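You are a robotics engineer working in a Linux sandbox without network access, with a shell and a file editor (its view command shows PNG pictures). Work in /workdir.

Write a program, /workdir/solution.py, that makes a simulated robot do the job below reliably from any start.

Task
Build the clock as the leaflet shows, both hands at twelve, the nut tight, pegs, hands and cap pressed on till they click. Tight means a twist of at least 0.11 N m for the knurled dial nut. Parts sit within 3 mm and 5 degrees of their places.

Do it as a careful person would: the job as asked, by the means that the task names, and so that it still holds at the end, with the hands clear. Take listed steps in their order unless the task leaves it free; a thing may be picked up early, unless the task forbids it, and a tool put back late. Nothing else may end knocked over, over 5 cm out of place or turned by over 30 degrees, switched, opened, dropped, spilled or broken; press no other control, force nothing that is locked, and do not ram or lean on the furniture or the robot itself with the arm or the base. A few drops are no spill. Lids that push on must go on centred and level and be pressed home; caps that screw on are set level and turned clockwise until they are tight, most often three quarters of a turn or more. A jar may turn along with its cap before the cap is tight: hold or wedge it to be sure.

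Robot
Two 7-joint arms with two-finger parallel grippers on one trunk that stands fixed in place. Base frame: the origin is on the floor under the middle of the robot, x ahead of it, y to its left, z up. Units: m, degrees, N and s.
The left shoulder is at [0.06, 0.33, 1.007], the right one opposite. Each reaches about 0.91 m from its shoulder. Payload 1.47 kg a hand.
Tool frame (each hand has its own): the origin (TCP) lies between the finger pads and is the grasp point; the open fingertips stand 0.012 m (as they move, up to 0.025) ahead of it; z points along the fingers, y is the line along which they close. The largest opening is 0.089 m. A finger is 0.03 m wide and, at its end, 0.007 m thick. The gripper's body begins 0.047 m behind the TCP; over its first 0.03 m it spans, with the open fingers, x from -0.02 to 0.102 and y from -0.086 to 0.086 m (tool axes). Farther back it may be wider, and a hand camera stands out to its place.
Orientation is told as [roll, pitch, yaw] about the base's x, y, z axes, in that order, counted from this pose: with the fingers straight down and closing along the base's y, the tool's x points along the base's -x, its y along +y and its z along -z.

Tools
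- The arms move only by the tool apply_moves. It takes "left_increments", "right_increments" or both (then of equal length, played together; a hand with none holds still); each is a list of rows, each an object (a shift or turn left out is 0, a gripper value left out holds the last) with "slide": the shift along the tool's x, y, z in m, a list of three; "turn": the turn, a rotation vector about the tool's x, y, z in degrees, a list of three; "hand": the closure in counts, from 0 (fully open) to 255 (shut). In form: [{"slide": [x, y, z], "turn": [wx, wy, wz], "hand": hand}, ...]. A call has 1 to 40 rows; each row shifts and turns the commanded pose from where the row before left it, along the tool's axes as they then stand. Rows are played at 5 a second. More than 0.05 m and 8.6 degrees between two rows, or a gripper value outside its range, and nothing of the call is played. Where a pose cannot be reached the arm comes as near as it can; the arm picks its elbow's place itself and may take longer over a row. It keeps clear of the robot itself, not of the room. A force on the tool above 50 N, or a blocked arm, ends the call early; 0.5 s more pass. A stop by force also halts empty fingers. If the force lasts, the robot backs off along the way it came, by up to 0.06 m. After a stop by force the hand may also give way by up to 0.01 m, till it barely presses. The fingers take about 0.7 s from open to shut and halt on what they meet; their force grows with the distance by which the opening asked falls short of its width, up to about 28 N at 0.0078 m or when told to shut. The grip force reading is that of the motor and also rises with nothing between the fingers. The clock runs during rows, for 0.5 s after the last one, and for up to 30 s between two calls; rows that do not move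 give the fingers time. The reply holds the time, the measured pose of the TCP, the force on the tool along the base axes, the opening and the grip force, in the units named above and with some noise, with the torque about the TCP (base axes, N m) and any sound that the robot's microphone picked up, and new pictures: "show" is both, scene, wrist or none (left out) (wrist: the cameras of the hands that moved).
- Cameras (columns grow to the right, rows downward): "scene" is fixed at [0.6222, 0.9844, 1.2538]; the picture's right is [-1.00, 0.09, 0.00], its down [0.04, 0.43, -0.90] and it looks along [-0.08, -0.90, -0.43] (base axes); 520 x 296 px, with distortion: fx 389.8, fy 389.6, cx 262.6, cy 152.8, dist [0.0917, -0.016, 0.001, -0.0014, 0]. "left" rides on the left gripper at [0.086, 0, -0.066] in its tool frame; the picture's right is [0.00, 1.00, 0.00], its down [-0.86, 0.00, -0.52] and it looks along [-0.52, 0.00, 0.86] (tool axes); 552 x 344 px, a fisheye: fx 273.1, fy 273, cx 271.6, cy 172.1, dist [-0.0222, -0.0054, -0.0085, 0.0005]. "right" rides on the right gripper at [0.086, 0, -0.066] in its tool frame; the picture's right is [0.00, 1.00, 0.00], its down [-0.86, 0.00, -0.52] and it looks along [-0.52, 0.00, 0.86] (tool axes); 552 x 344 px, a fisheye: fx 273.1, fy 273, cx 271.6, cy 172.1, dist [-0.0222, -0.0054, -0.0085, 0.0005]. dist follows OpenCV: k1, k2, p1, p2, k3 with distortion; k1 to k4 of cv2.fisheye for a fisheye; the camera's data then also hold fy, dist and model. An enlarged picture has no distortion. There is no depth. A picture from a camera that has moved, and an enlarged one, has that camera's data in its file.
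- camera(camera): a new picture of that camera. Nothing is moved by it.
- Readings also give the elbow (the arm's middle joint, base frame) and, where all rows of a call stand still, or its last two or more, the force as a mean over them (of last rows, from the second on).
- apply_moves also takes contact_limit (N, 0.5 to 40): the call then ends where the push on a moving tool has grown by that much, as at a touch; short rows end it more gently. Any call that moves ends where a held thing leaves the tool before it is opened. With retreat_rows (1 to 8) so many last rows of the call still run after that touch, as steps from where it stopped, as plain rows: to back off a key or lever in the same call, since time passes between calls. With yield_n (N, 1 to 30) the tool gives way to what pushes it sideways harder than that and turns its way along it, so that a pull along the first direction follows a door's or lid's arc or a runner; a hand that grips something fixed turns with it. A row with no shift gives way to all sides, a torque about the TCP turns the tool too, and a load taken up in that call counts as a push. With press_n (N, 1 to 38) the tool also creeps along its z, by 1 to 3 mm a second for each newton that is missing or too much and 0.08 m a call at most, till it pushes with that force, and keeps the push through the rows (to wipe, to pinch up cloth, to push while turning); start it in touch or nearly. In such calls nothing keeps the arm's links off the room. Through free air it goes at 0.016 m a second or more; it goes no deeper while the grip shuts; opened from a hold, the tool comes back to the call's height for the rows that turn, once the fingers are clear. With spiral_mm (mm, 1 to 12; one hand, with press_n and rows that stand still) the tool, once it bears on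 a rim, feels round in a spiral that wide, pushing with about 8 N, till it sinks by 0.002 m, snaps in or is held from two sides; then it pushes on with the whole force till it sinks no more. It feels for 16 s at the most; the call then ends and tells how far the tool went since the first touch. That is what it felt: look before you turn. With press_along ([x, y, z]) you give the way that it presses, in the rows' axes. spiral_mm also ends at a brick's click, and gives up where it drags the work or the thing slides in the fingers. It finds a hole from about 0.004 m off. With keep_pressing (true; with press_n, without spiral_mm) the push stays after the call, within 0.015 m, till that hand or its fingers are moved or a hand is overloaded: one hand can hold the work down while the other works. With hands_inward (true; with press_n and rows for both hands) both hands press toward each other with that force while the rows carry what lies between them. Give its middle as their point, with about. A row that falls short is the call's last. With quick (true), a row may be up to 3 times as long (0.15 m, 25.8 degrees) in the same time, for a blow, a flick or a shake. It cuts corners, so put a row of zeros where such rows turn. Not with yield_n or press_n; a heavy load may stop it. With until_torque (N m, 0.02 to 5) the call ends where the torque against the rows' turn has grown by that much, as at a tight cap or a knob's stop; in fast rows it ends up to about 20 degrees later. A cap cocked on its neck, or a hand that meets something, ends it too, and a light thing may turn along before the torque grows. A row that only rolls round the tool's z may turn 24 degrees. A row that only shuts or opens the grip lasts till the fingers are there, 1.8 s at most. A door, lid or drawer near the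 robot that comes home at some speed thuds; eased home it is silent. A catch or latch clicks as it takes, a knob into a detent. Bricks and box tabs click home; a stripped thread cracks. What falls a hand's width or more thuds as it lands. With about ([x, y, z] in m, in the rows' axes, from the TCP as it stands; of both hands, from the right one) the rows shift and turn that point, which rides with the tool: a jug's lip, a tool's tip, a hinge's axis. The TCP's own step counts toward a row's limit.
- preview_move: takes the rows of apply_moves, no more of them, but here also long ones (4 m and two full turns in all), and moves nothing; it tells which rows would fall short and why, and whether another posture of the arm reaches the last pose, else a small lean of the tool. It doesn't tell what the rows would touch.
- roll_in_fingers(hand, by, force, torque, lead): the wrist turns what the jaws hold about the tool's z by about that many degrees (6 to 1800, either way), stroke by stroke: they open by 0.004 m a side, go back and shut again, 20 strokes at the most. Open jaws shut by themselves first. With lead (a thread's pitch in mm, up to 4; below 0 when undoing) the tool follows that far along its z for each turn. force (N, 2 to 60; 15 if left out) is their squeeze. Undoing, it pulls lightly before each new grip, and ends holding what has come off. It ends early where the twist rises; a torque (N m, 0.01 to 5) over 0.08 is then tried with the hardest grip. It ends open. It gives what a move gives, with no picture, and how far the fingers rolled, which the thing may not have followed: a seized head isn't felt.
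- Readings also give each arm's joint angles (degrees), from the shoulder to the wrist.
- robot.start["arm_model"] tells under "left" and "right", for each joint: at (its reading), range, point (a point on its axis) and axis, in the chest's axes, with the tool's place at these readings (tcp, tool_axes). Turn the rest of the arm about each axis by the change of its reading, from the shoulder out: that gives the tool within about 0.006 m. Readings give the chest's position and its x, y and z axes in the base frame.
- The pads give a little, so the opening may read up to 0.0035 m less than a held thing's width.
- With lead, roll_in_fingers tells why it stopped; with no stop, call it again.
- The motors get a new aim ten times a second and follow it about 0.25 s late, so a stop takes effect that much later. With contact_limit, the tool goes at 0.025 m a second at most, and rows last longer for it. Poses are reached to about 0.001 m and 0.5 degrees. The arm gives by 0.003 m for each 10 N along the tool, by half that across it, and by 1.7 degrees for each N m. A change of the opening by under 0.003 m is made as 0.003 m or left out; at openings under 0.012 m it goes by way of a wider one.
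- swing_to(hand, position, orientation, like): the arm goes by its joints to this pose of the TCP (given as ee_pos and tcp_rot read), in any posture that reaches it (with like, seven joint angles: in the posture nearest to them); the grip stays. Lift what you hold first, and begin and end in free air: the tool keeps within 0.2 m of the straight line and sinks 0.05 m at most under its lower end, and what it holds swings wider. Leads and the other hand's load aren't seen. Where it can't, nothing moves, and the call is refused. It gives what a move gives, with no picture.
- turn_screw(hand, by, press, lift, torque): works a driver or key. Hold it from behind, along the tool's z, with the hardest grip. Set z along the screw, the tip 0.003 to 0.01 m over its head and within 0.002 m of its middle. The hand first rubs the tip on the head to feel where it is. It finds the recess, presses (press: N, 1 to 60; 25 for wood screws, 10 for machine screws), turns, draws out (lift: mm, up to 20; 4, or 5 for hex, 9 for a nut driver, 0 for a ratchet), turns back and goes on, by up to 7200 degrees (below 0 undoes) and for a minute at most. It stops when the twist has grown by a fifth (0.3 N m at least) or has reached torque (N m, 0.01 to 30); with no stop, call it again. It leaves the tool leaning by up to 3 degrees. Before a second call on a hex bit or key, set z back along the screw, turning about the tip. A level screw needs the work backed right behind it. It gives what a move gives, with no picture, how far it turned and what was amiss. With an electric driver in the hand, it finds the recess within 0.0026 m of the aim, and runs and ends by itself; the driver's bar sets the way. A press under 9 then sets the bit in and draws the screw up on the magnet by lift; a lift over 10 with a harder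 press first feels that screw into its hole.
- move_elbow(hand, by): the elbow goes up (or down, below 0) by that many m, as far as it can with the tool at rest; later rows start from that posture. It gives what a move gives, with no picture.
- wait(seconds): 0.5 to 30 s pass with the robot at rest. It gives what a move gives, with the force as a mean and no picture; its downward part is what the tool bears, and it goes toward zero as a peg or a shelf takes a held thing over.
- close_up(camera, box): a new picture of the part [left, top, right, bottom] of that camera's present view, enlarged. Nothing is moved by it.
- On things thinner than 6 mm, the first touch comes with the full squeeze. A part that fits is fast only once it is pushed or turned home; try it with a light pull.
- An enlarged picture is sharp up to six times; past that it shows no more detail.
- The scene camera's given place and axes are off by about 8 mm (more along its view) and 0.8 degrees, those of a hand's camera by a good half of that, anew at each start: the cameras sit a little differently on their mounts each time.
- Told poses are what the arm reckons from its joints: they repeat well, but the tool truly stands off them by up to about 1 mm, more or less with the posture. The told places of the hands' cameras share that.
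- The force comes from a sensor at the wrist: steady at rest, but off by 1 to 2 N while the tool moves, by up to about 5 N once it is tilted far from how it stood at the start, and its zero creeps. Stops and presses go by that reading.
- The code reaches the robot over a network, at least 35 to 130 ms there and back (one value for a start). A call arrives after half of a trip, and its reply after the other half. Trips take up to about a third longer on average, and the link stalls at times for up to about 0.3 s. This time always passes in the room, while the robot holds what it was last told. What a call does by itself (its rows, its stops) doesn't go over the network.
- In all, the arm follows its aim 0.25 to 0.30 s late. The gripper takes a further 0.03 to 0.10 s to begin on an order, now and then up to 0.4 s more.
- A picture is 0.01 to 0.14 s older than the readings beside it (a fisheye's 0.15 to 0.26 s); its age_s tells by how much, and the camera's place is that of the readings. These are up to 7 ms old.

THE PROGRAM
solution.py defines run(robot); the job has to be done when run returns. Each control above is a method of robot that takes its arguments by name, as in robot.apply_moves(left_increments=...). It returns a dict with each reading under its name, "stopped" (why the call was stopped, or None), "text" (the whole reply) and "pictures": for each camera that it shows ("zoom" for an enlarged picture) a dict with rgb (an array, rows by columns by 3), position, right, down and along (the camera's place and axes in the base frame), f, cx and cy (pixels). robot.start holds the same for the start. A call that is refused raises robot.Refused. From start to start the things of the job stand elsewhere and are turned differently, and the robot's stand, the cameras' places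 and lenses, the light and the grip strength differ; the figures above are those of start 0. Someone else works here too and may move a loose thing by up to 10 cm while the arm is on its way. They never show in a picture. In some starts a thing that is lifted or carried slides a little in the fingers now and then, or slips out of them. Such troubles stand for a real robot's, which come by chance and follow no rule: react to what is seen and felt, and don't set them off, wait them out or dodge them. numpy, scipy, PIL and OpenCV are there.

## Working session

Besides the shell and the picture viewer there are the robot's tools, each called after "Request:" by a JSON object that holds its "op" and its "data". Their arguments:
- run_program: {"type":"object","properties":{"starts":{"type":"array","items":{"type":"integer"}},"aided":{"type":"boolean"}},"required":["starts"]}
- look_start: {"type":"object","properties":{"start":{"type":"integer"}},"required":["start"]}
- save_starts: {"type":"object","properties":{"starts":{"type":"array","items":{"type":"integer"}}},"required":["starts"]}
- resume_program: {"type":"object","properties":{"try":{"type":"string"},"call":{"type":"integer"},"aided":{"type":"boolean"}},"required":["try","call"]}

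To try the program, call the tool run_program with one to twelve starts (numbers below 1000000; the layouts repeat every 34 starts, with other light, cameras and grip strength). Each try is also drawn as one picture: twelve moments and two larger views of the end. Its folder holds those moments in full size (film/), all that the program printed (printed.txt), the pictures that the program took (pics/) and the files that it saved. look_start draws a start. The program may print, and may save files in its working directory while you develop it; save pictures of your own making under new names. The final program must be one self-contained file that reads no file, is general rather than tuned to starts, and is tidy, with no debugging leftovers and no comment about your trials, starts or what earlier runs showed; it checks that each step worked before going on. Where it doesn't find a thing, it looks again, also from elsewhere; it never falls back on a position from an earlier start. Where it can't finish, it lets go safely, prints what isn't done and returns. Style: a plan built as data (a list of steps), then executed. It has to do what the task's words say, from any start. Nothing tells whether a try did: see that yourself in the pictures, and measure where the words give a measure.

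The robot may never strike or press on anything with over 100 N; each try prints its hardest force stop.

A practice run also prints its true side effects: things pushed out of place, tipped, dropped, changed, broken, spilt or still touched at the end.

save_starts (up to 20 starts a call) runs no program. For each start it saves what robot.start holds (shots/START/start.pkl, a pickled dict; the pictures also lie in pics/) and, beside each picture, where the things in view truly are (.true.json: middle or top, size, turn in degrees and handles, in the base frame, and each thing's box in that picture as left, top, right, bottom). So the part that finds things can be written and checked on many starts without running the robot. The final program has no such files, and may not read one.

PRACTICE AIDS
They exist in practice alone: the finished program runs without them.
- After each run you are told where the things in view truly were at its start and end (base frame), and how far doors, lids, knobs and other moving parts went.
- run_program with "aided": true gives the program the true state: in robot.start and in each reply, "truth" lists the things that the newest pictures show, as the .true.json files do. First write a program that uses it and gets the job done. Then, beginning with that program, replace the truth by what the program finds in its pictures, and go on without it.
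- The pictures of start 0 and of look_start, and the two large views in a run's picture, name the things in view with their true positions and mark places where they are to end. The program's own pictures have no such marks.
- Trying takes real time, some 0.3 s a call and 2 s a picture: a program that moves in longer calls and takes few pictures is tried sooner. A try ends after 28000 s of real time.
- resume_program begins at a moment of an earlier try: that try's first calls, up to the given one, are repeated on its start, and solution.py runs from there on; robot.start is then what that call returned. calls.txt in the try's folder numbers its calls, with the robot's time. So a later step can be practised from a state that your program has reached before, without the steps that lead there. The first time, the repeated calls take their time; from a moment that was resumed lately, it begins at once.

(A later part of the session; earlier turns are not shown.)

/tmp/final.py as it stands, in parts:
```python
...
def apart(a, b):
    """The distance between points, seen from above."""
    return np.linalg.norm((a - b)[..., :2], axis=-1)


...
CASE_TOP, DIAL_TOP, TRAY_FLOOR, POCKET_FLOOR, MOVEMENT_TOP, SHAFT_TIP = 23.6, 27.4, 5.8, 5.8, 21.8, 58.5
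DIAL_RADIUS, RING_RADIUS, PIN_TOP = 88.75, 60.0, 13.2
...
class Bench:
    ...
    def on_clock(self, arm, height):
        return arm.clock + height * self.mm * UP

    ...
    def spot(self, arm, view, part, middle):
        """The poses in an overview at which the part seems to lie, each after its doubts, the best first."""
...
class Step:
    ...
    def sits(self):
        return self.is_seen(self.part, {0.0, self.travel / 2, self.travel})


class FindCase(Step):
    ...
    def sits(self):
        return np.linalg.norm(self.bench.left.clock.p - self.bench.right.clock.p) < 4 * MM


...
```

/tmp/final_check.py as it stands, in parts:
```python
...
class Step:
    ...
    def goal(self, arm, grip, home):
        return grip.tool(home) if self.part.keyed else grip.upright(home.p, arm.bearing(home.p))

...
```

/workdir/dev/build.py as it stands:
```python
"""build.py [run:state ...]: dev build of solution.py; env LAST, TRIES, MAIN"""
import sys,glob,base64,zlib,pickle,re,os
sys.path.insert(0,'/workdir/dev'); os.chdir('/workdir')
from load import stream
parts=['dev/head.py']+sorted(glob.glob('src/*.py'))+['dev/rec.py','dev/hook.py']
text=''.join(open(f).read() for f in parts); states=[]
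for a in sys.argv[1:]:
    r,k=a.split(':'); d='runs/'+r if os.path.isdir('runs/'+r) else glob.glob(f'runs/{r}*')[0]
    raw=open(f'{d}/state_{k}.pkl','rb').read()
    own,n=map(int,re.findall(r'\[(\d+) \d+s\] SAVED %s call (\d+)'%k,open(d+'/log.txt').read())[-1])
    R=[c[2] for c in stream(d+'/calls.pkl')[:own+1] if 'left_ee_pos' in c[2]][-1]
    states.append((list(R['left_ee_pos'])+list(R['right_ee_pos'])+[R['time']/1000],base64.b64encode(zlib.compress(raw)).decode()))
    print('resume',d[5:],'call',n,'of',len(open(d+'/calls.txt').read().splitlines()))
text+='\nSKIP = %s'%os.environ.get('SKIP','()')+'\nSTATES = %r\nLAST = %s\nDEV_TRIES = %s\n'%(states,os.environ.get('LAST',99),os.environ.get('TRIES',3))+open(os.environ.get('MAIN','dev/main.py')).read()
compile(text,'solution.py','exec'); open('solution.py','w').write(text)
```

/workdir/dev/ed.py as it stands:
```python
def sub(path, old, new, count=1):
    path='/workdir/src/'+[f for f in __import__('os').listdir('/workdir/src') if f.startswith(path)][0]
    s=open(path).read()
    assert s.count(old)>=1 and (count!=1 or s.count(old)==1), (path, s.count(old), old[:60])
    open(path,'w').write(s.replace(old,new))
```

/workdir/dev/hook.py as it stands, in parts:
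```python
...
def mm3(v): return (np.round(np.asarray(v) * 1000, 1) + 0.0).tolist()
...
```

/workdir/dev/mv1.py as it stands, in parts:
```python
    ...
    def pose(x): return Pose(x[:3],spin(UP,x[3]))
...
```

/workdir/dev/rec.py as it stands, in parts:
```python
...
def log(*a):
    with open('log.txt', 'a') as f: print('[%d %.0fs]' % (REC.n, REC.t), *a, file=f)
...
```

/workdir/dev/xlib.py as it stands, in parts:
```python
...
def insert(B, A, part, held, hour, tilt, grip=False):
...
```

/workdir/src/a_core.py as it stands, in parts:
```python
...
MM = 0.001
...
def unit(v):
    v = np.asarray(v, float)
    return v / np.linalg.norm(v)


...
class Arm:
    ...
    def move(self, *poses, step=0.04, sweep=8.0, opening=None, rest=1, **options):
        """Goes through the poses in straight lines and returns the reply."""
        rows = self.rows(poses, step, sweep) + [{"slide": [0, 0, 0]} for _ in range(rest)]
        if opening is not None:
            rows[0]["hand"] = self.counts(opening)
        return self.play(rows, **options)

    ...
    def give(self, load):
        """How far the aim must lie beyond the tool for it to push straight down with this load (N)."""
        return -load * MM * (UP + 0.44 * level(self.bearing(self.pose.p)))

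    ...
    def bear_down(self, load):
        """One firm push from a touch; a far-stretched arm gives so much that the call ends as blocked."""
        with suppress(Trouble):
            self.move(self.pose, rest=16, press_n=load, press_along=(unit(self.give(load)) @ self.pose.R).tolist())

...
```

```bash
cd /workdir; sed -n 420,614p src/f_steps.py
```

```text
        beside = goal + 5.5 * MM * unit((arm.clock.p - hole) * [1, 1, 0])
        arm.move(beside + (stem + 6 * MM) * UP, step=0.01)
        face = arm.lower(beside)
        log('face %.1f' % ((face - stem) * 1000))
        arm.rise(2 * MM)
        self.press_in_grip(bench.feel_in(arm, goal, face + 2 * MM, face - 0.9 * MM, 2 * MM))

    def fasten(self):
        super().fasten()
        self.bench.pegs[self.hour] = self.part.colour
        self.bench.laid.pop(self.part.name, None)


class FitBrassWasher(FitWasher):
    kind, seat, rest, slack = BrassWasher, DIAL_TOP, 4.6, 2.5
    lows, tilts = (-3.0,), (35, 45, 52)

    def sits(self):
        return self.is_seen(Gleam(self.part))


class FitNut(Threaded):
    kind, seat, rest, slack = Nut, 29.0, 1.0, 5.5
    twist = 0.13                   # N m, to be read at least
    missing = False                # from above the washer looks like the nut; the fingers tell them apart

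    def place(self):
        self.missing = False
        super().place()

    def sits(self):
        return not self.missing and self.is_seen(Gleam(self.part))

    def at_nut(self, arm, turn, tilt):
        """The tool's pose with the TCP on the shaft and the fingertips on the dial beside the nut."""
        foot = self.bench.on_clock(arm, DIAL_TOP).p
        pose = Pose(foot, lean(arm.bearing(foot) + turn, tilt))
        return pose + (foot[2] - lowest(pose, finger_boxes(self.part.width * self.part.mm))) * UP

    def turn(self, arm, angles, **options):
        """Turns clockwise about the shaft, pushing down so that the case stays put."""
        down = -arm.pose.R.T @ UP
        return arm.play([{"turn": (angle * down).tolist()} for angle in angles],
                        press_n=7, press_along=down.tolist(), **options)

    @staticmethod
    def idle_twist(arm):
        """What the wrist reads with nothing to turn."""
        readings = []
        for _ in range(6):
            arm.pause()
            readings.append(arm.moment[2])
        return np.mean(readings)

    def try_twist(self, arm, idle):
        """Turns on in small steps until the pads slip; returns the twist that the nut took."""
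        twists = []
        for _ in range(14):
            self.turn(arm, (2.5, 0, 0, 0), keep_pressing=True)
            twists.append(arm.moment[2] - idle)
            if len(twists) > 4 and not 0.06 < np.mean(twists[-3:]) < 0.19:
                break
        log('twists', np.round(twists, 2))
        return np.mean(twists[-min(6, len(twists) - 2):])

    def fasten(self):
        bench = self.bench
        arm = self.arm = bench.arm_for(self.arm.clock.p)
        opening = self.part.width * bench.mm + 8 * MM
        bench.sight_clock(arm)
        tilt = next((tilt for tilt in range(6, 40, 2) if arm.reaches(self.at_nut(arm, 60, tilt) + [0.004, 0, -0.008])
                     and arm.reaches(self.at_nut(arm, -60, tilt) + [0.004, 0, -0.008])), 40)
        start, stiff = self.at_nut(arm, 60, tilt), False
        bench.travel(arm, start + 0.04 * UP, opening=opening)
        arm.settle(start + 0.02 * UP, 0.4 * MM, 3)
        face = arm.lower(start + -4 * MM * UP, 3, 2.5 * MM) - 4 * MM
        log('face %.1f' % (face * 1000))
        if face > 3 * MM:
            raise Trouble("the nut is not where it was")
        start += (face + 2 * MM) * UP
        for stroke in range(36):
            arm.settle(start, 0.35 * MM, 3)
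            idle = self.idle_twist(arm) if stiff else 0.0
            arm.jaws(0)
            if arm.opening < opening - 0.012:
                self.missing = stroke == 0
                raise Trouble("the nut is not in the fingers")
            tight = stiff and self.try_twist(arm, idle) > self.twist
            stiff = not stiff and bool(self.turn(arm, [5] * 24, until_torque=0.11)["stopped"])
            log('stroke', tilt, stiff, tight, arm.moment, mm3(arm.pose.p - start.p))
            arm.pause()
            arm.jaws(opening)
            if tight:
                return arm.rise(0.05)
            arm.move(start + MM * UP, rest=0)
        raise Trouble("the nut does not get tight")


class FitHand(Threaded, Pressed):
    astride = 7 * MM

    def place(self):
        if not self.arm.grip:                          # the case may have turned with the nut
            self.bench.sight_clock(self.arm)
        height, arm = self.thread(), self.arm
        self.look_in_hand(arm)
        hand = arm.pose @ arm.grip.held
        log('askew %.1f' % hand.turn_to(arm.clock)[2])
        if abs(hand.turn_to(arm.clock)[2]) > 1.5:
            arm.move(arm.pose.turned(UP, hand.turn_to(arm.clock)[2], hand.p), sweep=2)
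        self.press_in_grip(height)

    def fasten(self):
        super().fasten()
        self.bench.landmark = self.part, self.seat
        if abs(self.turned) > 5.5:
            raise Trouble(f"the {self.part.name} does not point at twelve")


class FitHourHand(FitHand):
    kind, seat, slack, travel = HourHand, 38.0, 5.5, 7.0


class FitMinuteHand(FitHand):
    kind, seat, slack, travel = MinuteHand, 45.4, 9.0, 13.0


class FitCap(Threaded, Pressed):
    kind, seat, travel = Cap, 52.3, 7.0

    def look_in_hand(self, arm):
        self.bench.look_in_hand(arm, Crown(self.part), (2, 2, 0.3, 1, 1, 0))

    def looks_right(self, view, pose, quality):
        """It hides the minute hand's hub."""
        return quality > 0.4 and self.part.tint_on_top(view, pose, "blue") < 0.2

    def place(self):
        goal, arm = self.over_shaft(), self.arm
        beside = goal + 4.2 * self.bench.mm * goal.R[:, 1]
        arm.settle(beside + 0.01 * UP, 0.4 * MM, 3)
        tip = arm.lower(beside)
        log('tip %.1f' % (tip * 1000))
        arm.rise(2 * MM)
        self.press_in_grip(self.bench.feel_in(arm, goal, tip + 2 * MM, tip - 1.2 * MM, 0.9 * MM))


# ---------------------------------------------------------------- the job

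PLAN = [
    ("find the case", FindCase),
    ("look over the pegs", SurveyPegs),
    ("clear the table round the case", ClearRoundCase),
    ("put the movement in the case", FitMovement),
    ("put the rubber washer on the shaft", FitRubberWasher),
    ("put the dial on", FitDial),
    *[(f"press an orange peg in at {hour}", FitPeg, "orange", hour) for hour in (12, 3, 6, 9)],
    *[(f"press a teal peg in at {hour}", FitPeg, "teal", hour) for hour in (1, 2, 4, 5, 7, 8, 10, 11)],
    ("put the brass washer on the shaft", FitBrassWasher),
    ("screw the nut tight", FitNut),
    ("press the hour hand on at twelve", FitHourHand),
    ("press the minute hand on at twelve", FitMinuteHand),
    ("press the cap on", FitCap),
]
TRIES = 12


def succeeds(robot, action, *details):
    try:
        action(*details)
        return True
    except (Trouble, robot.Refused) as trouble:
        log('TROUBLE', trouble)
        print("  trouble:", trouble)
        return False


def carry_out(robot, step):
    """Does a step, again if need be, or else lets go safely; tells whether it is done."""
    for count in range(TRIES):
        if succeeds(robot, step.attempt, count > 0):
            return True
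        any(succeeds(robot, step.bench.recover) for _ in range(3))
    succeeds(robot, step.give_up)
    return False


def run(robot):
    bench, left_over = Bench(robot), []
    for name, kind, *details in PLAN:
        if left_over or not carry_out(robot, kind(bench, *details)):
            left_over.append(name)
    for arm in bench.arms:
        succeeds(robot, bench.park, arm)
    print("Not done: " + "; ".join(left_over) if left_over else "The clock is built.")
```

```bash
cd /workdir; sed -n 1,270p src/e_bench.py
```

```text
# ---------------------------------------------------------------- the work place

# Offsets at which to feel for a hole, the nearest first, in units of their spacing.
FEELERS = [np.zeros(3)] + [ring * level(60 * (k + 0.5) / ring) for ring in (1, 2) for k in range(6 * ring)]


class Bench:
    """What is known of the table and the clock, and the ways of handling things on them.

    Each arm keeps its own idea of the clock's pose, as the arms' errors differ; its origin is on the table.
    """

    def __init__(self, robot):
        self.left, self.right = self.arms = Arm(robot, "left"), Arm(robot, "right")
        self.left.clock = self.right.clock = Pose([0.68, 0.0, 0.74])
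        self.mm, self.middle = MM, None
        self.face, self.pegs = CASE_TOP, {}
        self.landmark = None           # the part by which the shaft is told, and its height
        self.dial = None               # the dial's pose while it waits on its stand
        self.laid = {}                 # where a part was last put down or missed
        self.misses = []               # the tool's poses at grips that failed
        self.seen = {"left": [], "right": []}

    def other(self, arm):
        return self.right if arm is self.left else self.left

    def on_table(self, arm, point, height=0.0):
        return np.r_[point[:2], arm.clock.p[2] + height * self.mm]

    def on_clock(self, arm, height):
        return arm.clock + height * self.mm * UP

    def hole(self, arm, hour):
        return arm.clock(self.mm * (RING_RADIUS * level(-30 * hour) + DIAL_TOP * UP))

    def tray(self, side):
        """The middle of the parts that were seen on one side."""
        return np.median(self.seen[side] or [self.middle + [-0.05, 0.3 if side == "left" else -0.3, 0]], axis=0)

    # -- getting about

    def travel(self, arm, goal, **options):
        """Up, across and down."""
        if apart(goal.p, arm.pose.p) > 0.02 or np.linalg.norm(arm.pose.turn_to(goal)) > 10:
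            arm.swing(goal, arm.clock.p[2] + 0.095)
        return arm.move(goal, **{"rest": 3, "step": 0.025, **options})

    def park(self, arm):
        """Takes an arm out of the other's way; the dial waits over the place that it came from."""
        rest = Pose([0.46, np.copysign(0.48, arm.shoulder[1]), arm.shoulder[2]], lean(0, 25))
        if arm.grip and isinstance(arm.grip.part, Dial):
            arm.move(arm.grip.tool(arm.grip.source) + 0.06 * UP, step=0.025)
        elif np.linalg.norm(arm.pose.p - rest.p) > 0.02:
            self.travel(arm, rest, rest=1)

    def use(self, arm):
        """Makes room for an arm."""
        self.park(self.other(arm))
        return arm

    def arm_for(self, point):
        beside = point[1] - self.right.clock.p[1]
        if abs(beside) > 0.09:
            return self.use(self.left if beside > 0 else self.right)
        return self.use(min(self.arms, key=lambda arm: apart(arm.shoulder, point)))

    def look_from(self, arm, point, distance, tilt=20.0, above=12.0, aside=0.0, turn=0.0):
        """Brings the camera over a point, leaning further where the reach asks for it."""
        for more in sorted(range(-30, 40, 3), key=abs):
            pose = arm.aim(point, distance, arm.bearing(point) + turn, tilt + more, above, aside)
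            if arm.reaches(pose) and lowest(pose, hand_boxes(arm.opening)) > arm.clock.p[2] + 0.075:
                return self.travel(arm, pose)
        raise OutOfSight("a place cannot be looked at")

    # -- the clock

    def heading_by_hanger(self, view, ring, table):
        """The heading of twelve o'clock, where the red hanger is; None if that is not seen."""
        scores = [hanger_shown(view, Pose([*ring[:2], table], spin(UP, ring[4] + 30 * hour)), ring[3] / RING_RADIUS)
                  for hour in range(12)]
        return ring[4] + 30 * np.argmax(scores) if max(scores) > 0.25 else None

    def calibrate_arm(self, arm):
        """Seeks the case, and learns from it the camera's mount, the table's height and the kit's size."""
        self.use(arm)
        for shift in [(0, 0), (0, -0.12), (0, 0.12), (-0.1, 0), (0.1, 0)]:
            spot = self.other(arm).clock.p + [*shift, 0.02]
            self.look_from(arm, spot, 0.33, 25, 5)
            view = arm.view(spot, 0.2)
            for ring in rings_among(dark_holes(Chart(view, Pose(spot), 0.22, 0.5 * MM), 2.7 * MM), 8):
                if self.heading_by_hanger(view, ring, ring[2] - CASE_TOP * MM) is None:
                    continue
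                ring = calibrate(arm, ring)
                self.mm = 0.995 * ring[3] / RING_RADIUS
                table = ring[2] - CASE_TOP * self.mm + 1.2 * MM
                self.look_from(arm, ring[:3], 0.28)
                view = arm.view(ring[:3], 0.14)
                around = view.pixels(np.r_[ring[:2], table] + circle(88 * self.mm))
                grey = np.median([sample(view.rgb[..., c], around) for c in range(3)], axis=1)
                arm.grey = arm.grey * grey / grey.mean()
                heading = self.heading_by_hanger(view, ring, table)
                if heading is not None:
                    arm.clock = Pose([*ring[:2], table], spin(UP, heading))
                    self.middle = arm.clock.p
                    log('calibrated', arm.side, pstr(arm.clock), self.mm)
                    arm.jaws(0.03)
                    return
        raise Trouble("the case is not found")

    def see_clock(self, arm, view):
        """Finds the clock in a view by its holes and pegs; tells whether that worked."""
        face = self.on_clock(arm, self.face).p
        marks = [dark_holes(Chart(view, Pose(face), 0.22, 0.5 * MM), 2.75 * self.mm)]
        for colour in set(self.pegs.values()):
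            heads = Chart(view, Pose(face + Peg.height / 2 * self.mm * UP), 0.22, 0.5 * MM)
            marks.append(blobs(heads, view.tint(colour), 4 * MM, 0.3, 0.01)[:16] - heads.plane.p + face)
        before = heading_of(arm.clock.R[:, 0])
        for ring in sorted(rings_among(np.vstack(marks), 7), key=lambda ring: apart(ring[:3], face)):
            heading = self.heading_by_hanger(view, ring, arm.clock.p[2])
            if heading is None and apart(ring[:3], face) < 0.01:
                heading = before + wrap(ring[4] - before, 30)
            if heading is not None and abs(ring[3] / self.mm / RING_RADIUS - 1) < 0.03:
                shift = self.on_table(arm, ring) - arm.clock.p
                log('clock', arm.side, mm3(shift), round(wrap(heading), 2))
                for each in self.arms:
                    each.clock = Pose(each.clock.p + shift, spin(UP, heading))
                return True
        return False

    def sight_clock(self, arm):
        """Looks at the clock, and round about if it has been moved; returns the view."""
        self.use(arm)
        for shift in [(0, 0), (0, 0.08), (0, -0.08), (-0.08, 0), (0.06, 0)]:
            spot = self.on_clock(arm, self.face).p + [*shift, 0]
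            self.look_from(arm, spot, 0.27)
            view = arm.view(spot, 0.16 if any(shift) else 0.125)
            show(view, [], 'clock')
            if self.see_clock(arm, view):
                return view
        raise Trouble("the clock is not found")

    def obstacles(self, arm):
        """Points on the clock as it stands and on the waiting dial, for the hand to keep clear of."""
        radius = DIAL_RADIUS if self.face == DIAL_TOP else 71.2
        rings = [circle(r, self.face - 1, int(2 * r)) for r in np.arange(radius, 48, -6)]
        posts = [block((0, 83, 90), (-3, 3), range(6, 32, 5)), block((0,), (0,), range(32, 60, 4))]
        pegs = [RING_RADIUS * level(-30 * hour) + circle(Peg.radius, DIAL_TOP + height, 12)
                for hour in self.pegs for height in (4, Peg.height)]
        waiting = [self.dial(self.mm * circle(DIAL_RADIUS, Dial.thickness, 180))] if self.dial else []
        return np.vstack([arm.clock(self.mm * np.vstack(rings + posts + pegs)), *waiting])

    def find_shaft(self, arm):
        """The foot of the shaft, by a close look from where the arm is, or else by one at the whole clock."""
        part, height = self.landmark
        view = arm.view(self.on_clock(arm, 45).p, 0.025)
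        pose, quality = part.fit([view], self.on_clock(arm, height), (2, 2, 0, 0, 0, 2))
        log('shaft', mm3(pose.p - self.on_clock(arm, height).p), round(quality, 2))
        show(view, [part.solid(pose)], 'shaft')
        if quality < 0.4:
            self.sight_clock(arm)
            return arm.clock.p
        return self.on_table(arm, pose.p)

    # -- finding parts

    def is_built_in(self, arm, point):
        """Whether what is seen at a point is the hanger or something that is fitted already."""
        places = [arm.clock(np.array([97, 0, 0]) * self.mm), arm.clock.p]
        return any(apart(point, place) < 0.012 for place in places + [self.hole(arm, hour) for hour in self.pegs])

    def rests_at(self, arm, part, point):
        if self.face == DIAL_TOP and apart(point, arm.clock.p) < DIAL_RADIUS * self.mm:
            return (DIAL_TOP,)
        if apart(point, arm.clock.p) < 71.2 * self.mm:
            return CASE_TOP, POCKET_FLOOR
        return part.rests

    def is_on_pin(self, arm, pose):
        return is_level(pose) and abs(pose.p[2] - self.on_clock(arm, PIN_TOP).p[2]) < 4.2 * self.mm

    def overview(self, spot):
        arm = self.arm_for(spot)
        self.look_from(arm, self.on_table(arm, spot), 0.31, 16, 15)
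        return arm, arm.view(self.on_table(arm, spot), 0.15)

    def spot(self, arm, view, part, middle):
        """The poses in an overview at which the part seems to lie, each after its doubts, the best first."""
        rests = {*part.rests, *self.rests_at(arm, part, arm.clock.p)}
        found = []
        for pose, quality in part.sightings([view], self.on_table(arm, middle), 0.14, rests, 1,
                                            lambda pose, rest: rest in self.rests_at(arm, part, pose.p)):
            log('  spot', part.name, mm3(pose.p), round(quality, 2), round(part.likeness([view], pose), 1))
            plainness = part.likeness([view], pose) / part.plain
            if (quality > 0.45 or plainness > 0.8) and not self.is_built_in(arm, pose.p):
                faint = plainness < 0.65 or quality < 0.45
                failures = sum(apart(miss.p, pose.p) < 0.025 for miss in self.misses)
                found.append((faint + 0.5 * failures + 0.2 * (quality < 0.8) + 0.1 * (not is_upright(pose)), pose))
                if not faint and all(apart(pose.p, old) > 0.015 for old in self.seen[arm.side]):
                    self.seen[arm.side].append(pose.p)
        return sorted(found, key=lambda entry: entry[0])

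    def candidates(self, part):
        """Places to look for a part: where it was left, its side of the table, then all the rest."""
        first = self.laid.pop(part.name, None)
        if first is not None:
            yield first
        spots = self.middle + block((-0.11, 0.07), np.arange(-0.54, 0.55, 0.18), (0,))
        near = self.tray(part.side) if first is None else first
        spots = spots[np.argsort(apart(spots, near))]
        far = spots[spots[:, 0] > self.middle[0]][:4] + [0.11, 0, 0]
        for middles in ([near, *spots[:4]], spots[4:], [*far, *spots[:8] + [-0.05, 0.08, 0]]):
            doubtful = []
            for middle in middles:
                try:
                    arm, view = self.overview(middle)
                except OutOfSight:
                    continue
                show(view, [], 'over')
                for doubts, pose in self.spot(arm, view, part, middle)[:3]:
                    if doubts < 1:
                        yield pose.p
                    elif all(apart(pose.p, other) > 0.01 for other in doubtful):
                        doubtful.append(pose.p)
            yield from doubtful[:5]

    def inspect(self, arm, part, spot):
        """Looks at a place from three sides; returns the part's pose there and the things round it, or None."""
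        rests, views = self.rests_at(arm, part, spot), []
        middle = self.on_table(arm, spot, rests[0] + 6)
        for tilt, aside in ((38, 30), (38, -30), (16, 0)):
            self.look_from(arm, middle, 0.22, tilt, 15, aside)
            views.append(arm.view(middle, 0.045 + part.extent))
        for pose, quality in part.sightings(views, self.on_table(arm, spot), 0.025, rests, 4)[:1]:
            if quality < 0.6 and part.convinces(views, pose):
                leaning = part.fit_leaning(views, pose)
                pose, quality = leaning if leaning[1] > 0.7 else (pose, quality)
            log('inspect', part.name, pstr(pose), 'tilt %.0f' % angle_between(pose.R[:, 2], UP), round(quality, 2), round(part.likeness(views, pose), 1))
            show(views[-1], [part.solid(pose)], 'inspect')
            off_floor = np.abs((pose.p[2] - arm.clock.p[2]) / self.mm - rests).min()
            afloat = isinstance(part, Washer) and is_level(pose) and off_floor > 3.2
            if quality > 0.5 and part.convinces(views, pose) and not (afloat or self.is_built_in(arm, pose.p)):
                things = [self.obstacles(arm), pose(part.spared * self.mm)]
                if rests == part.rests:
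                    things.append(surroundings(views, part, pose, arm.clock.p[2]))
                return pose, np.vstack(things)
        return None

    def find(self, part):
        for spot in self.candidates(part):
            arm = self.arm_for(spot)
            with suppress(OutOfSight):
                found = self.inspect(arm, part, spot)
                if found:
                    return (arm, *found)
        raise Trouble(f"no {part.name} is found")

    def find_dial(self):
        """Notes where the dial waits; returns the arm that looks at it."""
        part = Dial(self.mm)
        for shift in [(0.04, 0.32), (0.04, 0.42), (0.04, 0.22), (-0.06, 0.32), (0.12, 0.32), (0, 0.1)]:
            spot = self.middle + [*shift, 0]
            for _ in range(3):
                arm, view = self.overview(spot)
                show(view, [], 'dial')
                poses = part.guesses(view, self.on_table(arm, spot, part.rests[0]), 0.2)
                if not poses:
                    break
                if apart(poses[0].p, spot) < 0.03:
```

```bash
cd /workdir; sed -n 270,521p src/e_bench.py; cat dev/ed.py
```

```text
                if apart(poses[0].p, spot) < 0.03:
                    self.dial = part.fit_holes(view, poses[0])
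                    log('dial', pstr(self.dial), (self.dial.p[2] - arm.clock.p[2]) / self.mm)
                    return arm
                spot = poses[0].p
        raise Trouble("the dial is not found")

    def beyond_dial(self, points):
        """How far outside the waiting dial's rim some points lie."""
        return apart(points, self.dial.p) - DIAL_RADIUS * self.mm if self.dial else np.inf

    # -- handling parts

    def check_hold(self, arm):
        if not arm.holds():
            raise Trouble(f"the {arm.grip.part.name} is not in the fingers")

    def pick(self, arm, grip, lift=0.018):
        part, pose = grip.part, grip.source
        self.laid[part.name] = pose.p
        self.travel(arm, grip.tool(pose) + 0.035 * UP, opening=grip.opening)
        view = arm.view(pose.p, part.extent)
        closer, quality = part.fit_at_rest([view], pose)
        log('close', mm3(closer.p - pose.p), round(quality, 2), 'w %.1f' % (grip.width * 1000), 'cost %.2f' % grip.cost, pstr(grip.held))
        show(view, [part.solid(closer)], 'close')
        if quality < 0.3 or apart(closer.p, pose.p) > 3.5 * MM:
            raise Trouble(f"the {part.name} has moved")
        tool = grip.tool(closer if quality > 0.55 and arm.stretch(grip.tool(closer)) < 0.637 else pose)
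        self.misses.append(tool)
        arm.settle(tool + 0.018 * UP, 0.4 * MM, 3)
        idle, squashed = arm.force, 0.915 if self.is_on_pin(arm, pose) else 0.87
        if arm.lower(tool, 3, 3 * MM) > (3.5 if isinstance(part, Washer) else 2.0) * MM:
            raise Trouble(f"something is in the way of the {part.name}")
        arm.jaws(squashed * grip.width if part.soft else 0, rest=1 + 3 * part.soft)
        log('picked', mm3(arm.pose.p - tool.p), 'w %.1f' % (arm.opening * 1000), arm.force, arm.squeeze)
        grip.held.p += arm.pose.local(tool.p) * [1, 0, 1]
        if not grip.ready:
            grip.width = min(grip.width, max(arm.opening, part.height * self.mm))
        arm.grip = grip
        self.check_hold(arm)
        arm.shift(4 * MM * UP, step=2 * MM, rest=3)
        log('weight', np.round(idle - arm.force, 1))
        if idle[2] - arm.force[2] > 2.0:
            arm.shift(-3 * MM * UP, step=MM)
            self.release(arm)
            raise Trouble(f"the fingers hold more than the {part.name}")
        arm.shift((lift - 4 * MM) * UP, step=5 * MM, rest=0)
        self.check_hold(arm)
        self.misses.pop()
        if isinstance(part, Peg):
            self.leave_edge(arm)

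    def leave_edge(self, arm):
        """Brings what was picked up near the table's front edge over the middle of the tray."""
        clear = arm.pose + 0.035 * UP
        inward = (self.tray(arm.side) - clear.p) * [1, 1, 0]
        if inward[0] > 0.05 and arm.reaches(clear + inward):
            log('inward', mm3(inward))
            arm.move(clear, clear + inward, step=0.025, rest=0)

    def look_in_hand(self, arm, part, spread):
        """Corrects the held part's pose in the fingers by a picture."""
        self.check_hold(arm)
        held = arm.grip.held
        view = arm.hand_view(held.p, part.extent)
        seen, quality = part.fit([view], held, spread)
        log('in hand', mm3(seen.p - held.p), np.round(held.turn_to(seen), 1), round(quality, 2))
        show(view, [part.solid(seen)], 'hand')
        if quality > 0.5:
            arm.grip.held = seen
        return quality

    def free_room(self, arm):
        """A chart of the place where this arm's parts have lain, and the distance to the nearest thing in it."""
        tray = self.tray(arm.side)
        middle = self.on_table(arm, [min(tray[0] + 0.04, 0.72), tray[1]], TRAY_FLOOR)
        self.look_from(self.use(arm), middle, 0.3, 16, 15)
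        view = arm.view(middle, 0.19)
        chart = Chart(view, Pose(middle + 4 * MM * UP), 0.19, MM)
        taken = binary_opening(chart.drawn(view.colourful()) > 0.5, np.ones((2, 2)))
        taken |= (apart(chart.grid, arm.clock.p) < 0.115) | (self.beyond_dial(chart.grid) < 0.015)
        return chart, distance_transform_edt(~taken & view.unhidden(chart.grid)) * chart.pitch

    def lay_down(self, arm, chart, room, tip=0.0):
        """Puts what the arm holds on the roomiest place, tipped by so many degrees."""
        grip, part, options = arm.grip, arm.grip.part, []
        tool = grip.tool(grip.source)
        tilt = np.degrees(np.arctan2(tool.R[2, 0], -tool.R[2, 2])) + tip
        shifts = MM * block(range(-50, 91, 5), range(-140, 141, 5), (0,))
        shifts = shifts[apart(chart.plane.p + shifts, arm.shoulder) < 0.7]
        places = self.on_table(arm, chart.plane.p, TRAY_FLOOR) + shifts
        for turn in range(-90, 91, 10):
            pose = Pose(R=lean(arm.bearing(chart.plane.p) + turn, tilt) @ grip.held.R)
            pose = pose + -np.vstack(part.solid(pose))[:, 2].min() * UP
            lying = isinstance(part, Peg) and is_lying(pose)
            grips = [grip] + (stem_grips(part, pose)[:1] if lying else [])
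            prints = np.vstack([footprint(each, pose) for each in grips])
            gaps = sample(room, chart.cells(places[:, None] + prints)).min(axis=1)
            askew = angle_between(pose.R[:, 1], arm.clock.R[:, 1]) / 10 if part.keyed else abs(turn) / 90
            askew += lying * (angle_between(pose.R[:, 2], level(arm.bearing(chart.plane.p))) / 80) ** 4
            worths = np.minimum(gaps / MM, 10) - 25 * np.linalg.norm(shifts, axis=1) - askew
            options += [(worths[best], pose + places[best]) for best in np.argsort(-worths)[:200:4]]
        blocked = []
        for _, pose in sorted(options, key=lambda option: -option[0]):
            if (arm.reaches(grip.tool(pose) + [0.008, 0, -0.008])
                    and all(apart(pose.p, place) > 0.02 for place in blocked)):
                self.travel(arm, grip.tool(pose) + 0.03 * UP, rest=1)
                self.check_hold(arm)
                depth = min(0.009, lowest(grip.tool(pose), BODY_BOXES) - places[0, 2] - 0.011)
                height = arm.lower(grip.tool(pose) + -depth * UP, step=2.5 * MM) - max(depth, 0.0)
                log('laid', mm3(pose.p), 'worth %.1f' % _, mm3(arm.pose.p - grip.tool(pose).p))
                if height < 3 * MM or len(blocked) > 2:
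                    self.laid[part.name] = pose.p
                    return self.release(arm)
                blocked.append(pose.p)
                arm.rise(0.04)
        raise Trouble(f"there is no free place for the {part.name}")

    def release(self, arm, room=7 * MM):
        arm.grip = None
        arm.jaws(min(arm.opening + room, WIDEST))
        arm.rise(0.045)

    def choose(self, arm, grips, things, least):
        """The best of the grips; those that have failed once count less, and after that not at all."""
        for grip in grips:
            tool = grip.tool(grip.source)
            grip.cost += sum(apart(miss.p, tool.p) < 6 * MM and np.linalg.norm(miss.turn_to(tool)) < 8
                             for miss in self.misses) ** 4
        return best_grip(arm, [grip for grip in grips if grip.cost < 16], things, least)

    def relocate(self, arm, part, pose, things):
        """Carries a part to a free place; one on a wrong face is tipped there, or turned between the hands."""
        grips, angle = lambda: loose_grips(part, pose, arm.bearing(pose.p)), part.tipping(pose)
        turning = self.choose(arm, blade_grips(part, pose), things, 0)
        tipping = angle and self.choose(arm, [grip for grip in grips() if grip.tips], things, 0)
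        grip = turning or tipping or self.choose(arm, grips(), things, -3 * MM)
        if grip is None:
            self.misses.append(pose)
            raise Trouble(f"the {part.name} cannot be gripped")
        log('relocate', 'tips' if tipping else '', 'gap %.1f' % (1000 * clearance(grip, things)))
        room = self.free_room(self.other(arm) if turning else arm)
        self.pick(self.use(arm), grip)
        self.lay_down(self.hand_over(arm, 10) if turning else arm, *room, angle if tipping else 0)

    def take(self, part, ready_grips):
        """Picks a part up by one of the grips that ready_grips(arm, pose) lists; returns the arm."""
        for arm in self.arms:
            if arm.grip and arm.grip.ready:
                return self.use(arm)
            if arm.grip:
                self.lay_down(arm, *self.free_room(arm))
        for _ in range(5):
            arm, pose, things = self.find(part)
            grip = self.choose(arm, ready_grips(arm, pose), things, 0.9 * MM)
            if grip:
                grip.ready = True
                self.pick(arm, grip)
                return arm
            self.relocate(arm, part, pose, things)
        raise Trouble(f"the {part.name} does not come to lie so that it can be taken")

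    def hand_over(self, giver, tilt):
        """The other arm takes, from its top and leaning so much, what the giver holds by its stem or blade."""
        taker, part = self.other(giver), giver.grip.part
        sign, width = np.sign(taker.shoulder[1]), part.width * self.mm
        ahead = round(giver.grip.held.R[2, 2])         # 1 if its top faces along the fingers, 0 if across
        offer = spin([0, 1, 0], 75 * ahead - 30) @ lean(90 * sign, 45 + 45 * ahead + tilt / 2)

        def taking(pose):
            axes = Pose(pose.p, axes_about(pose.R[:, 2], np.cross(pose.R[:, 2], -offer[:, 1])))
            return Grip(part, pose, axes @ pinch(2 * MM * UP, 0, tilt, width), width, 11 * MM)

        over_tray = self.on_table(giver, self.tray(giver.side), 100 + 90 * ahead)
        for place in np.linspace([0.6, *over_tray[1:]], [0.56, 0.0, over_tray[2]], 12):
            tool = Pose(place - offer @ giver.grip.held.p, offer)
            grip = taking(tool @ giver.grip.held)
            if giver.reaches(tool) and taker.stretch(grip.tool(grip.source)) < 0.515:
                break
        self.travel(giver, tool + -0.05 * offer[:, 2])
        if self.look_in_hand(giver, part, (2, 2, 1, 3, 3, 2) if ahead else (0.3, 2, 2, 3, 2, 0)) < 0.3:
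            giver.grip.ready = False
            raise Trouble(f"the {part.name} sits badly in the fingers")
        grip = taking(tool @ giver.grip.held + (taker.clock.p - giver.clock.p))
        axis = grip.source.R[:, 2]
        self.travel(taker, grip.tool(grip.source) + (0.05 * axis + [0, 0.05 * sign, 0]), opening=grip.opening, rest=1)
        giver.move(tool, step=0.02)
        pose = giver.pose @ giver.grip.held + (taker.clock.p - giver.clock.p)
        taker.move(taking(pose).tool(pose) + 0.018 * axis, step=0.015, rest=3)
        view = taker.view(pose.p, max(0.025, part.extent))
        seen, quality = part.fit([view], pose, (2, 2, 0.5, 1, 1, 0))
        log('meet', mm3(pose.p), mm3(pose.local(seen.p)), round(quality, 2), 'tilt', tilt, giver.joints, taker.joints)
        show(view, [part.solid(seen)], 'meet')
        grip = taking(seen if quality > 0.5 else pose)
        taker.move(grip.tool(grip.source), step=4 * MM, contact_limit=4)
        self.check_hold(giver)
        taker.jaws(0)
        log('taken', mm3(taker.pose.p - grip.tool(grip.source).p), 'w %.1f' % (taker.opening * 1000), taker.force)
        grip.held.p += taker.pose.local(grip.tool(grip.source).p) * [1, 0, 1]
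        taker.grip, grip.ready, grip.source = grip, giver.grip.ready, Pose()
        self.check_hold(taker)
        giver.jaws(giver.grip.width + 9 * MM)
        giver.grip, away = None, -0.02 * offer[:, 0] * (1 - ahead)
        giver.move(giver.pose + away, giver.pose + (away - 0.08 * offer[:, 2]), step=0.015)
        return self.use(taker)

    def feel_in(self, arm, goal, start, through, spacing):
        """Lowers a held part from start toward the goal, trying round about until it gets under through."""
        for offset in FEELERS:
            target = goal + spacing * offset
            arm.settle(target + start * UP, 0.3 * MM, 4)
            height = arm.lower(target)
            if height > through and apart(arm.pose.p, target.p) > 0.6 * MM:
                height = arm.lower(Pose([*arm.pose.p[:2], goal.p[2]], goal.R), 3.5)
            log('feel', mm3(spacing * offset), mm3(arm.pose.p - target.p), 'through %.1f' % (through * 1000))
            if height < through:
                return height
            self.check_hold(arm)
            start = height + 2 * MM
        arm.grip.ready = False
        raise Trouble(f"the {arm.grip.part.name} does not go into place")

    def push_home(self, arm, top, opening, travel):
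        """Presses on a part with the fingertips until it clicks; top is where its top's middle is when home."""
        for tilt in range(10, 60, 3):
            goal = pinch(top, arm.bearing(top), tilt, opening, back=0.5 * MM)
            if arm.reaches(goal + -0.025 * UP):
                break
        self.travel(arm, goal + (travel + 0.02) * UP, opening=opening)
        arm.settle(goal + (travel + 2 * MM) * UP, 0.4 * MM, 3)
        height = arm.lower(goal + -3 * MM * UP) - 3 * MM
        log('fingertips', 'tilt', tilt, 'height %.1f' % (height * 1000))
        height -= arm.press(38, height + 3 * MM, goal.local(top))
        if not arm.clicked and height > -MM:
            arm.bear_down(35)
            log('bore down', arm.clicked, mm3(arm.pose.p - goal.p), arm.force)
        arm.rise(0.04)
        return height

    def recover(self):
        """After a trouble: notes what the hands no longer hold, and lifts them clear."""
        for arm in self.arms:
            arm.pause()
            if arm.grip and not arm.holds():
                self.laid[arm.grip.part.name], arm.grip = arm.pose.p, None
            if not arm.grip and arm.squeeze > 5 and arm.opening > 0.5 * MM:
                arm.jaws(min(arm.opening + 7 * MM, WIDEST))
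        if apart(self.left.pose.p, self.right.pose.p) < 0.15:
            for arm in self.arms:
                arm.shift(-0.06 * arm.pose.R[:, 2], step=0.015)
        for arm in self.arms:
            arm.rise(max(0.0, arm.clock.p[2] + 0.095 - lowest(arm.pose, finger_boxes(arm.opening))))
def sub(path, old, new, count=1):
    path='/workdir/src/'+[f for f in __import__('os').listdir('/workdir/src') if f.startswith(path)][0]
    s=open(path).read()
    assert s.count(old)>=1 and (count!=1 or s.count(old)==1), (path, s.count(old), old[:60])
    open(path,'w').write(s.replace(old,new))
```

```bash
cd /workdir; cat > /tmp/e1.py <<'EOF'
import sys; sys.path.insert(0,'/workdir/dev')
from ed import sub
sub('a', '''            if (self.clicked or load[2] > most or -moved[2] > travel or np.linalg.norm(moved[:2]) > 3 * MM
                    or np.linalg.norm(pushed - moved) > 0.03):
                break
''', '''            if self.clicked or load[2] > most or -moved[2] > travel or np.linalg.norm(moved[:2]) > 3 * MM:
                break
            if np.linalg.norm(pushed - moved) > 0.03:
                if self.opening < 8 * MM:
                    self.bear_down(most - 3, pushed)
                break
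''')
sub('a', '''    def bear_down(self, load):
        """One firm push from a touch; a far-stretched arm gives so much that the call ends as blocked."""
        with suppress(Trouble):
            self.move(self.pose, rest=16, press_n=load, press_along=(unit(self.give(load)) @ self.pose.R).tolist())
''', '''    def bear_down(self, load, way):
        """The rest of a push in one go; a far-stretched arm gives so much that the call ends as blocked."""
        with suppress(Trouble):
            self.move(self.pose, rest=12, press_n=load, press_along=(unit(way) @ self.pose.R).tolist())
        log('bore down', self.clicked, self.force)
''')
sub('e', '''        if not arm.clicked and height > -MM:
            arm.bear_down(35)
            log('bore down', arm.clicked, mm3(arm.pose.p - goal.p), arm.force)
''', '')
EOF
python /tmp/e1.py; grep -n "width" src/c_parts.py | head -30; sed -n 1,140p src/c_parts.py
```

```text
155:    name, colour, width, height = "movement", "red", 52.8, 16.0
183:    width, height, plain = 3.2, 52.5, 34.0
249:    def width(self):
340:    radius, height, stem, stem_width, socket = 6.0, 9.5, 12.0, 4.7, 14.0


# ---------------------------------------------------------------- the parts

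# The kit's measures are in its own millimetres; their true size is taken from the case.
CASE_TOP, DIAL_TOP, TRAY_FLOOR, POCKET_FLOOR, MOVEMENT_TOP, SHAFT_TIP = 23.6, 27.4, 5.8, 5.8, 21.8, 58.5
DIAL_RADIUS, RING_RADIUS, PIN_TOP = 88.75, 60.0, 13.2


def turned_part(*rings):
    """A convex piece with these (radius, height) rings."""
    return np.vstack([circle(*ring) for ring in rings])


def blade(half, root, shoulder, tip, thick):
    return np.array([[x, side * y, z] for x, y in ((root, half), (shoulder, half), (tip, 0.2))
                     for side in (-1, 1) for z in (0, thick)])


def is_level(pose):
    return pose.R[2, 2] > 0.98


def is_upright(pose):
    return pose.R[2, 2] > 0.9


def is_lying(pose):
    return abs(pose.R[2, 2]) < 0.7


def blobs(chart, field, size, least, spacing):
    smooth = chart.blurred(chart.drawn(field), size) * chart.valid
    return chart.points(peaks(smooth, least, spacing / chart.pitch))


def round_spots(chart, field, inside, outside, least):
    """Places where the field is higher on a circle than on a wider one, nearly all the way round."""
    smooth = chart.blurred(chart.drawn(field), 0.3 * (outside - inside))
    moved = lambda by: cv2.warpAffine(smooth, np.c_[np.eye(2), -by / chart.pitch], smooth.shape[::-1],
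                                      borderMode=cv2.BORDER_REPLICATE)
    steps = np.sort([moved(inside * way) - moved(outside * way) for way in circle(1, count=12)[:, :2]], axis=0)
    return chart.points(peaks(steps[3:8].mean(axis=0) * chart.valid, least, inside / chart.pitch)[:24])


def best_heading(view, origins, probes, mm):
    """The level pose, of all headings about these origins, at which the probes read highest.

    A probe is a field, points of the part, and their weight. The origin is the middle of the first probe.
    """
    poses = [Pose(origin - R @ probes[0][1].mean(axis=0) * mm, R)
             for origin in origins for R in (spin(UP, heading) for heading in range(0, 360, 4))]
    score = sum(weight * sample(field, view.pixels(np.array([pose(mm * points) for pose in poses]))).mean(axis=1)
                for field, points, weight in probes)
    return poses[int(np.argmax(score))], score.max()


def hanger_shown(view, case, mm):
    """The share of the red hanger and post that is seen where a case of this pose has them."""
    points = case(mm * np.vstack([circle(6, 5, 8) + [97, 0, 0], block((84, 88), (-2, 2), (31,))]))
    return np.mean(sample(view.tint("red"), view.pixels(points)) * view.unhidden(points))


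class Part:
    """A kind of part: its shape, which stands on z = 0, and how to tell it in a picture."""

    name, colour, pieces = "", "", []
    rests = (TRAY_FLOOR, 0.0)      # heights at which it may lie
    spared = np.zeros((0, 3))      # points of it that the fingers keep off
    plain = 18.0                   # its likeness in a plain view
    side, keyed, soft = "right", False, False

    def __init__(self, mm):
        self.mm = mm

    def field(self, view):
        return view.tint(self.colour)

    def layers(self, view, pose):
        """Pairs of a field and the pieces whose outline shows in it."""
        return [(self.field(view), self.pieces)]

    @property
    def extent(self):
        """The radius of a ball about its origin that holds it, with some room."""
        return np.linalg.norm(np.vstack(self.pieces), axis=1).max() * self.mm + 0.01

    def tipping(self, pose):
        """By how many degrees it has to be tipped to fall on a better face."""
        return 60 if is_lying(pose) else 0

    def may_rest(self, view, pose, rest):
        """Whether its look agrees with its lying at this height."""
        return True

    def convinces(self, views, pose):
        """Whether what was fitted is this part and not something like it."""
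        return self.likeness(views, pose) > 0.4 * self.plain

    def solid(self, pose, pieces=None):
        return [pose(piece * self.mm) for piece in pieces or self.pieces]

    def chart(self, view, middle, height, half):
        pitch = max(0.35 * MM, 1 / view.scale_at(middle))
        return Chart(view, Pose(middle + height * self.mm * UP), half, pitch)

    def likeness(self, views, pose):
        """By how much the fields fall across the outline, summed along it."""
        total = 0.0
        for view in views:
            step = 1.5 * MM * view.scale_at(pose.p)
            for field, pieces in self.layers(view, pose):
                solid = self.solid(pose, pieces)
                ends, shares, normals = outline(view, solid, step)
                pixels = view.pixels(between(solid, ends, shares))
                total += np.sum(sample(field, pixels - step * normals) - sample(field, pixels + step * normals))
        return total / len(views)

    def fit(self, views, pose, spread):
        """The pose that fits the pictures, and how well; spread is along the pose's own axes (mm, degrees)."""
        def shape(pieces):
            return lambda x: self.solid(pose.nudged(x), pieces)

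        spread = np.maximum(spread, 1e-3) * np.repeat([MM, np.pi / 180], 3)
        sights = [(view, field, shape(pieces)) for view in views for field, pieces in self.layers(view, pose)]
        x, quality = fit_outline(sights, np.zeros(6), spread)
        return pose.nudged(x), quality

    def fit_at_rest(self, views, pose):
        """Like fit, for a part that lies somewhere; its height is free only if there are several views."""
        upright, several = np.abs(pose.R[2]) > 0.7, len(views) > 1
        return self.fit(views, pose, np.r_[np.where(upright, 3.0 * several, 3.0),
                                           np.where(upright, 8.0, 1.5 * several)])

    def fit_leaning(self, views, pose):
        """Like fit, for a part that is propped up on something."""
        guesses = [pose.turned(level(heading), slope, pose.p) + rise * MM * UP
                   for heading, slope, rise in product(range(0, 360, 30), (20, 40), (-2, 2, 6))]
        return self.fit(views, max(guesses, key=lambda guess: self.likeness(views, guess)), (3, 3, 3, 15, 15, 5))
```

```bash
cd /workdir; cat > /tmp/e2.py <<'EOF'
import sys; sys.path.insert(0,'/workdir/dev')
from ed import sub
sub('a', '''                if self.opening < 8 * MM:
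''', '''                if most > 30:
''')
sub('f', '''    def fasten(self):
        super().fasten()
        self.bench.pegs[self.hour] = self.part.colour
''', '''    def sits(self):
        """A peg that has fallen on the dial may cover a hole, so it is the next to be taken."""
        if super().sits():
            return True
        bench, arm = self.bench, self.arm
        view = arm.view(bench.on_clock(arm, DIAL_TOP).p, 0.125)
        for doubts, pose in bench.spot(arm, view, self.part, arm.clock.p)[::-1]:
            if doubts < 1 and apart(pose.p, arm.clock.p) < DIAL_RADIUS * bench.mm:
                bench.laid[self.part.name] = pose.p
        return False

    def fasten(self):
        super().fasten()
        self.bench.pegs[self.hour] = self.part.colour
''')
EOF
python /tmp/e2.py; python dev/final.py; cp solution.py /tmp/final_066.py; TRIES=12 python dev/build.py; tail -30 solution.py; cp -r src /tmp/src_066
```

```text
unused in layers 856 {'pose'}
unused in may_rest 869 {'rest', 'pose', 'view'}
unused in layers 940 {'pose'}
unused in guesses 965 {'view', 'half'}
unused in layers 1148 {'pose'}
unused in stances 1893 {'pose', 'arm'}
unused in looks_right 1919 {'pose', 'view'}
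unused in look_in_hand 2078 {'arm'}
never read []
undefined set()
solution.py 2450 lines
            x, y = np.round(p).astype(int)
            if 0 < x < im.shape[1] and 0 <= y < im.shape[0]: im[y, x] = 255; im[y, x - 1] = 0
    cv2.imwrite('d%04d_%s.jpg' % (REC.n + REC.n0, name), im[:, :, ::-1], [cv2.IMWRITE_JPEG_QUALITY, 92])
def posed(part, pose): return [pose(part.mm * p) for p in part.pieces]
def pstr(pose): return mm3(pose.p), np.round(Rotation.from_matrix(pose.R).as_rotvec(degrees=True), 1).tolist()
_TR = []
def trace(*a): _TR.append(':'.join(str(float(x)).rstrip('0').rstrip('.') for x in a))
def traced():
    s = ' '.join(_TR); _TR.clear(); return s

SKIP = ()
STATES = []
LAST = 99
DEV_TRIES = 12
def run(robot):
    job = restore(robot); B, first = job if job else (Bench(REC), 0)
    global TRIES
    TRIES = DEV_TRIES; ok = True; t0 = time.time()
    try:
        for i, (name, kind, *details) in list(enumerate(PLAN))[first:LAST]:
            if i in SKIP: continue
            log('=====', i, name, 'cpu %.0f' % time.process_time())
            if i > first: save((B, i), str(i))
            if not carry_out(REC, kind(B, *details)): print('FAILED', i, name); ok = False; break
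        if ok and LAST < len(PLAN): save((B, LAST), str(LAST))
        else:
            for arm in B.arms: succeeds(REC, B.park, arm)
            if ok: print('built')
    except Exception:
        log(traceback.format_exc()); print('CRASH', traceback.format_exc()[-300:])
```

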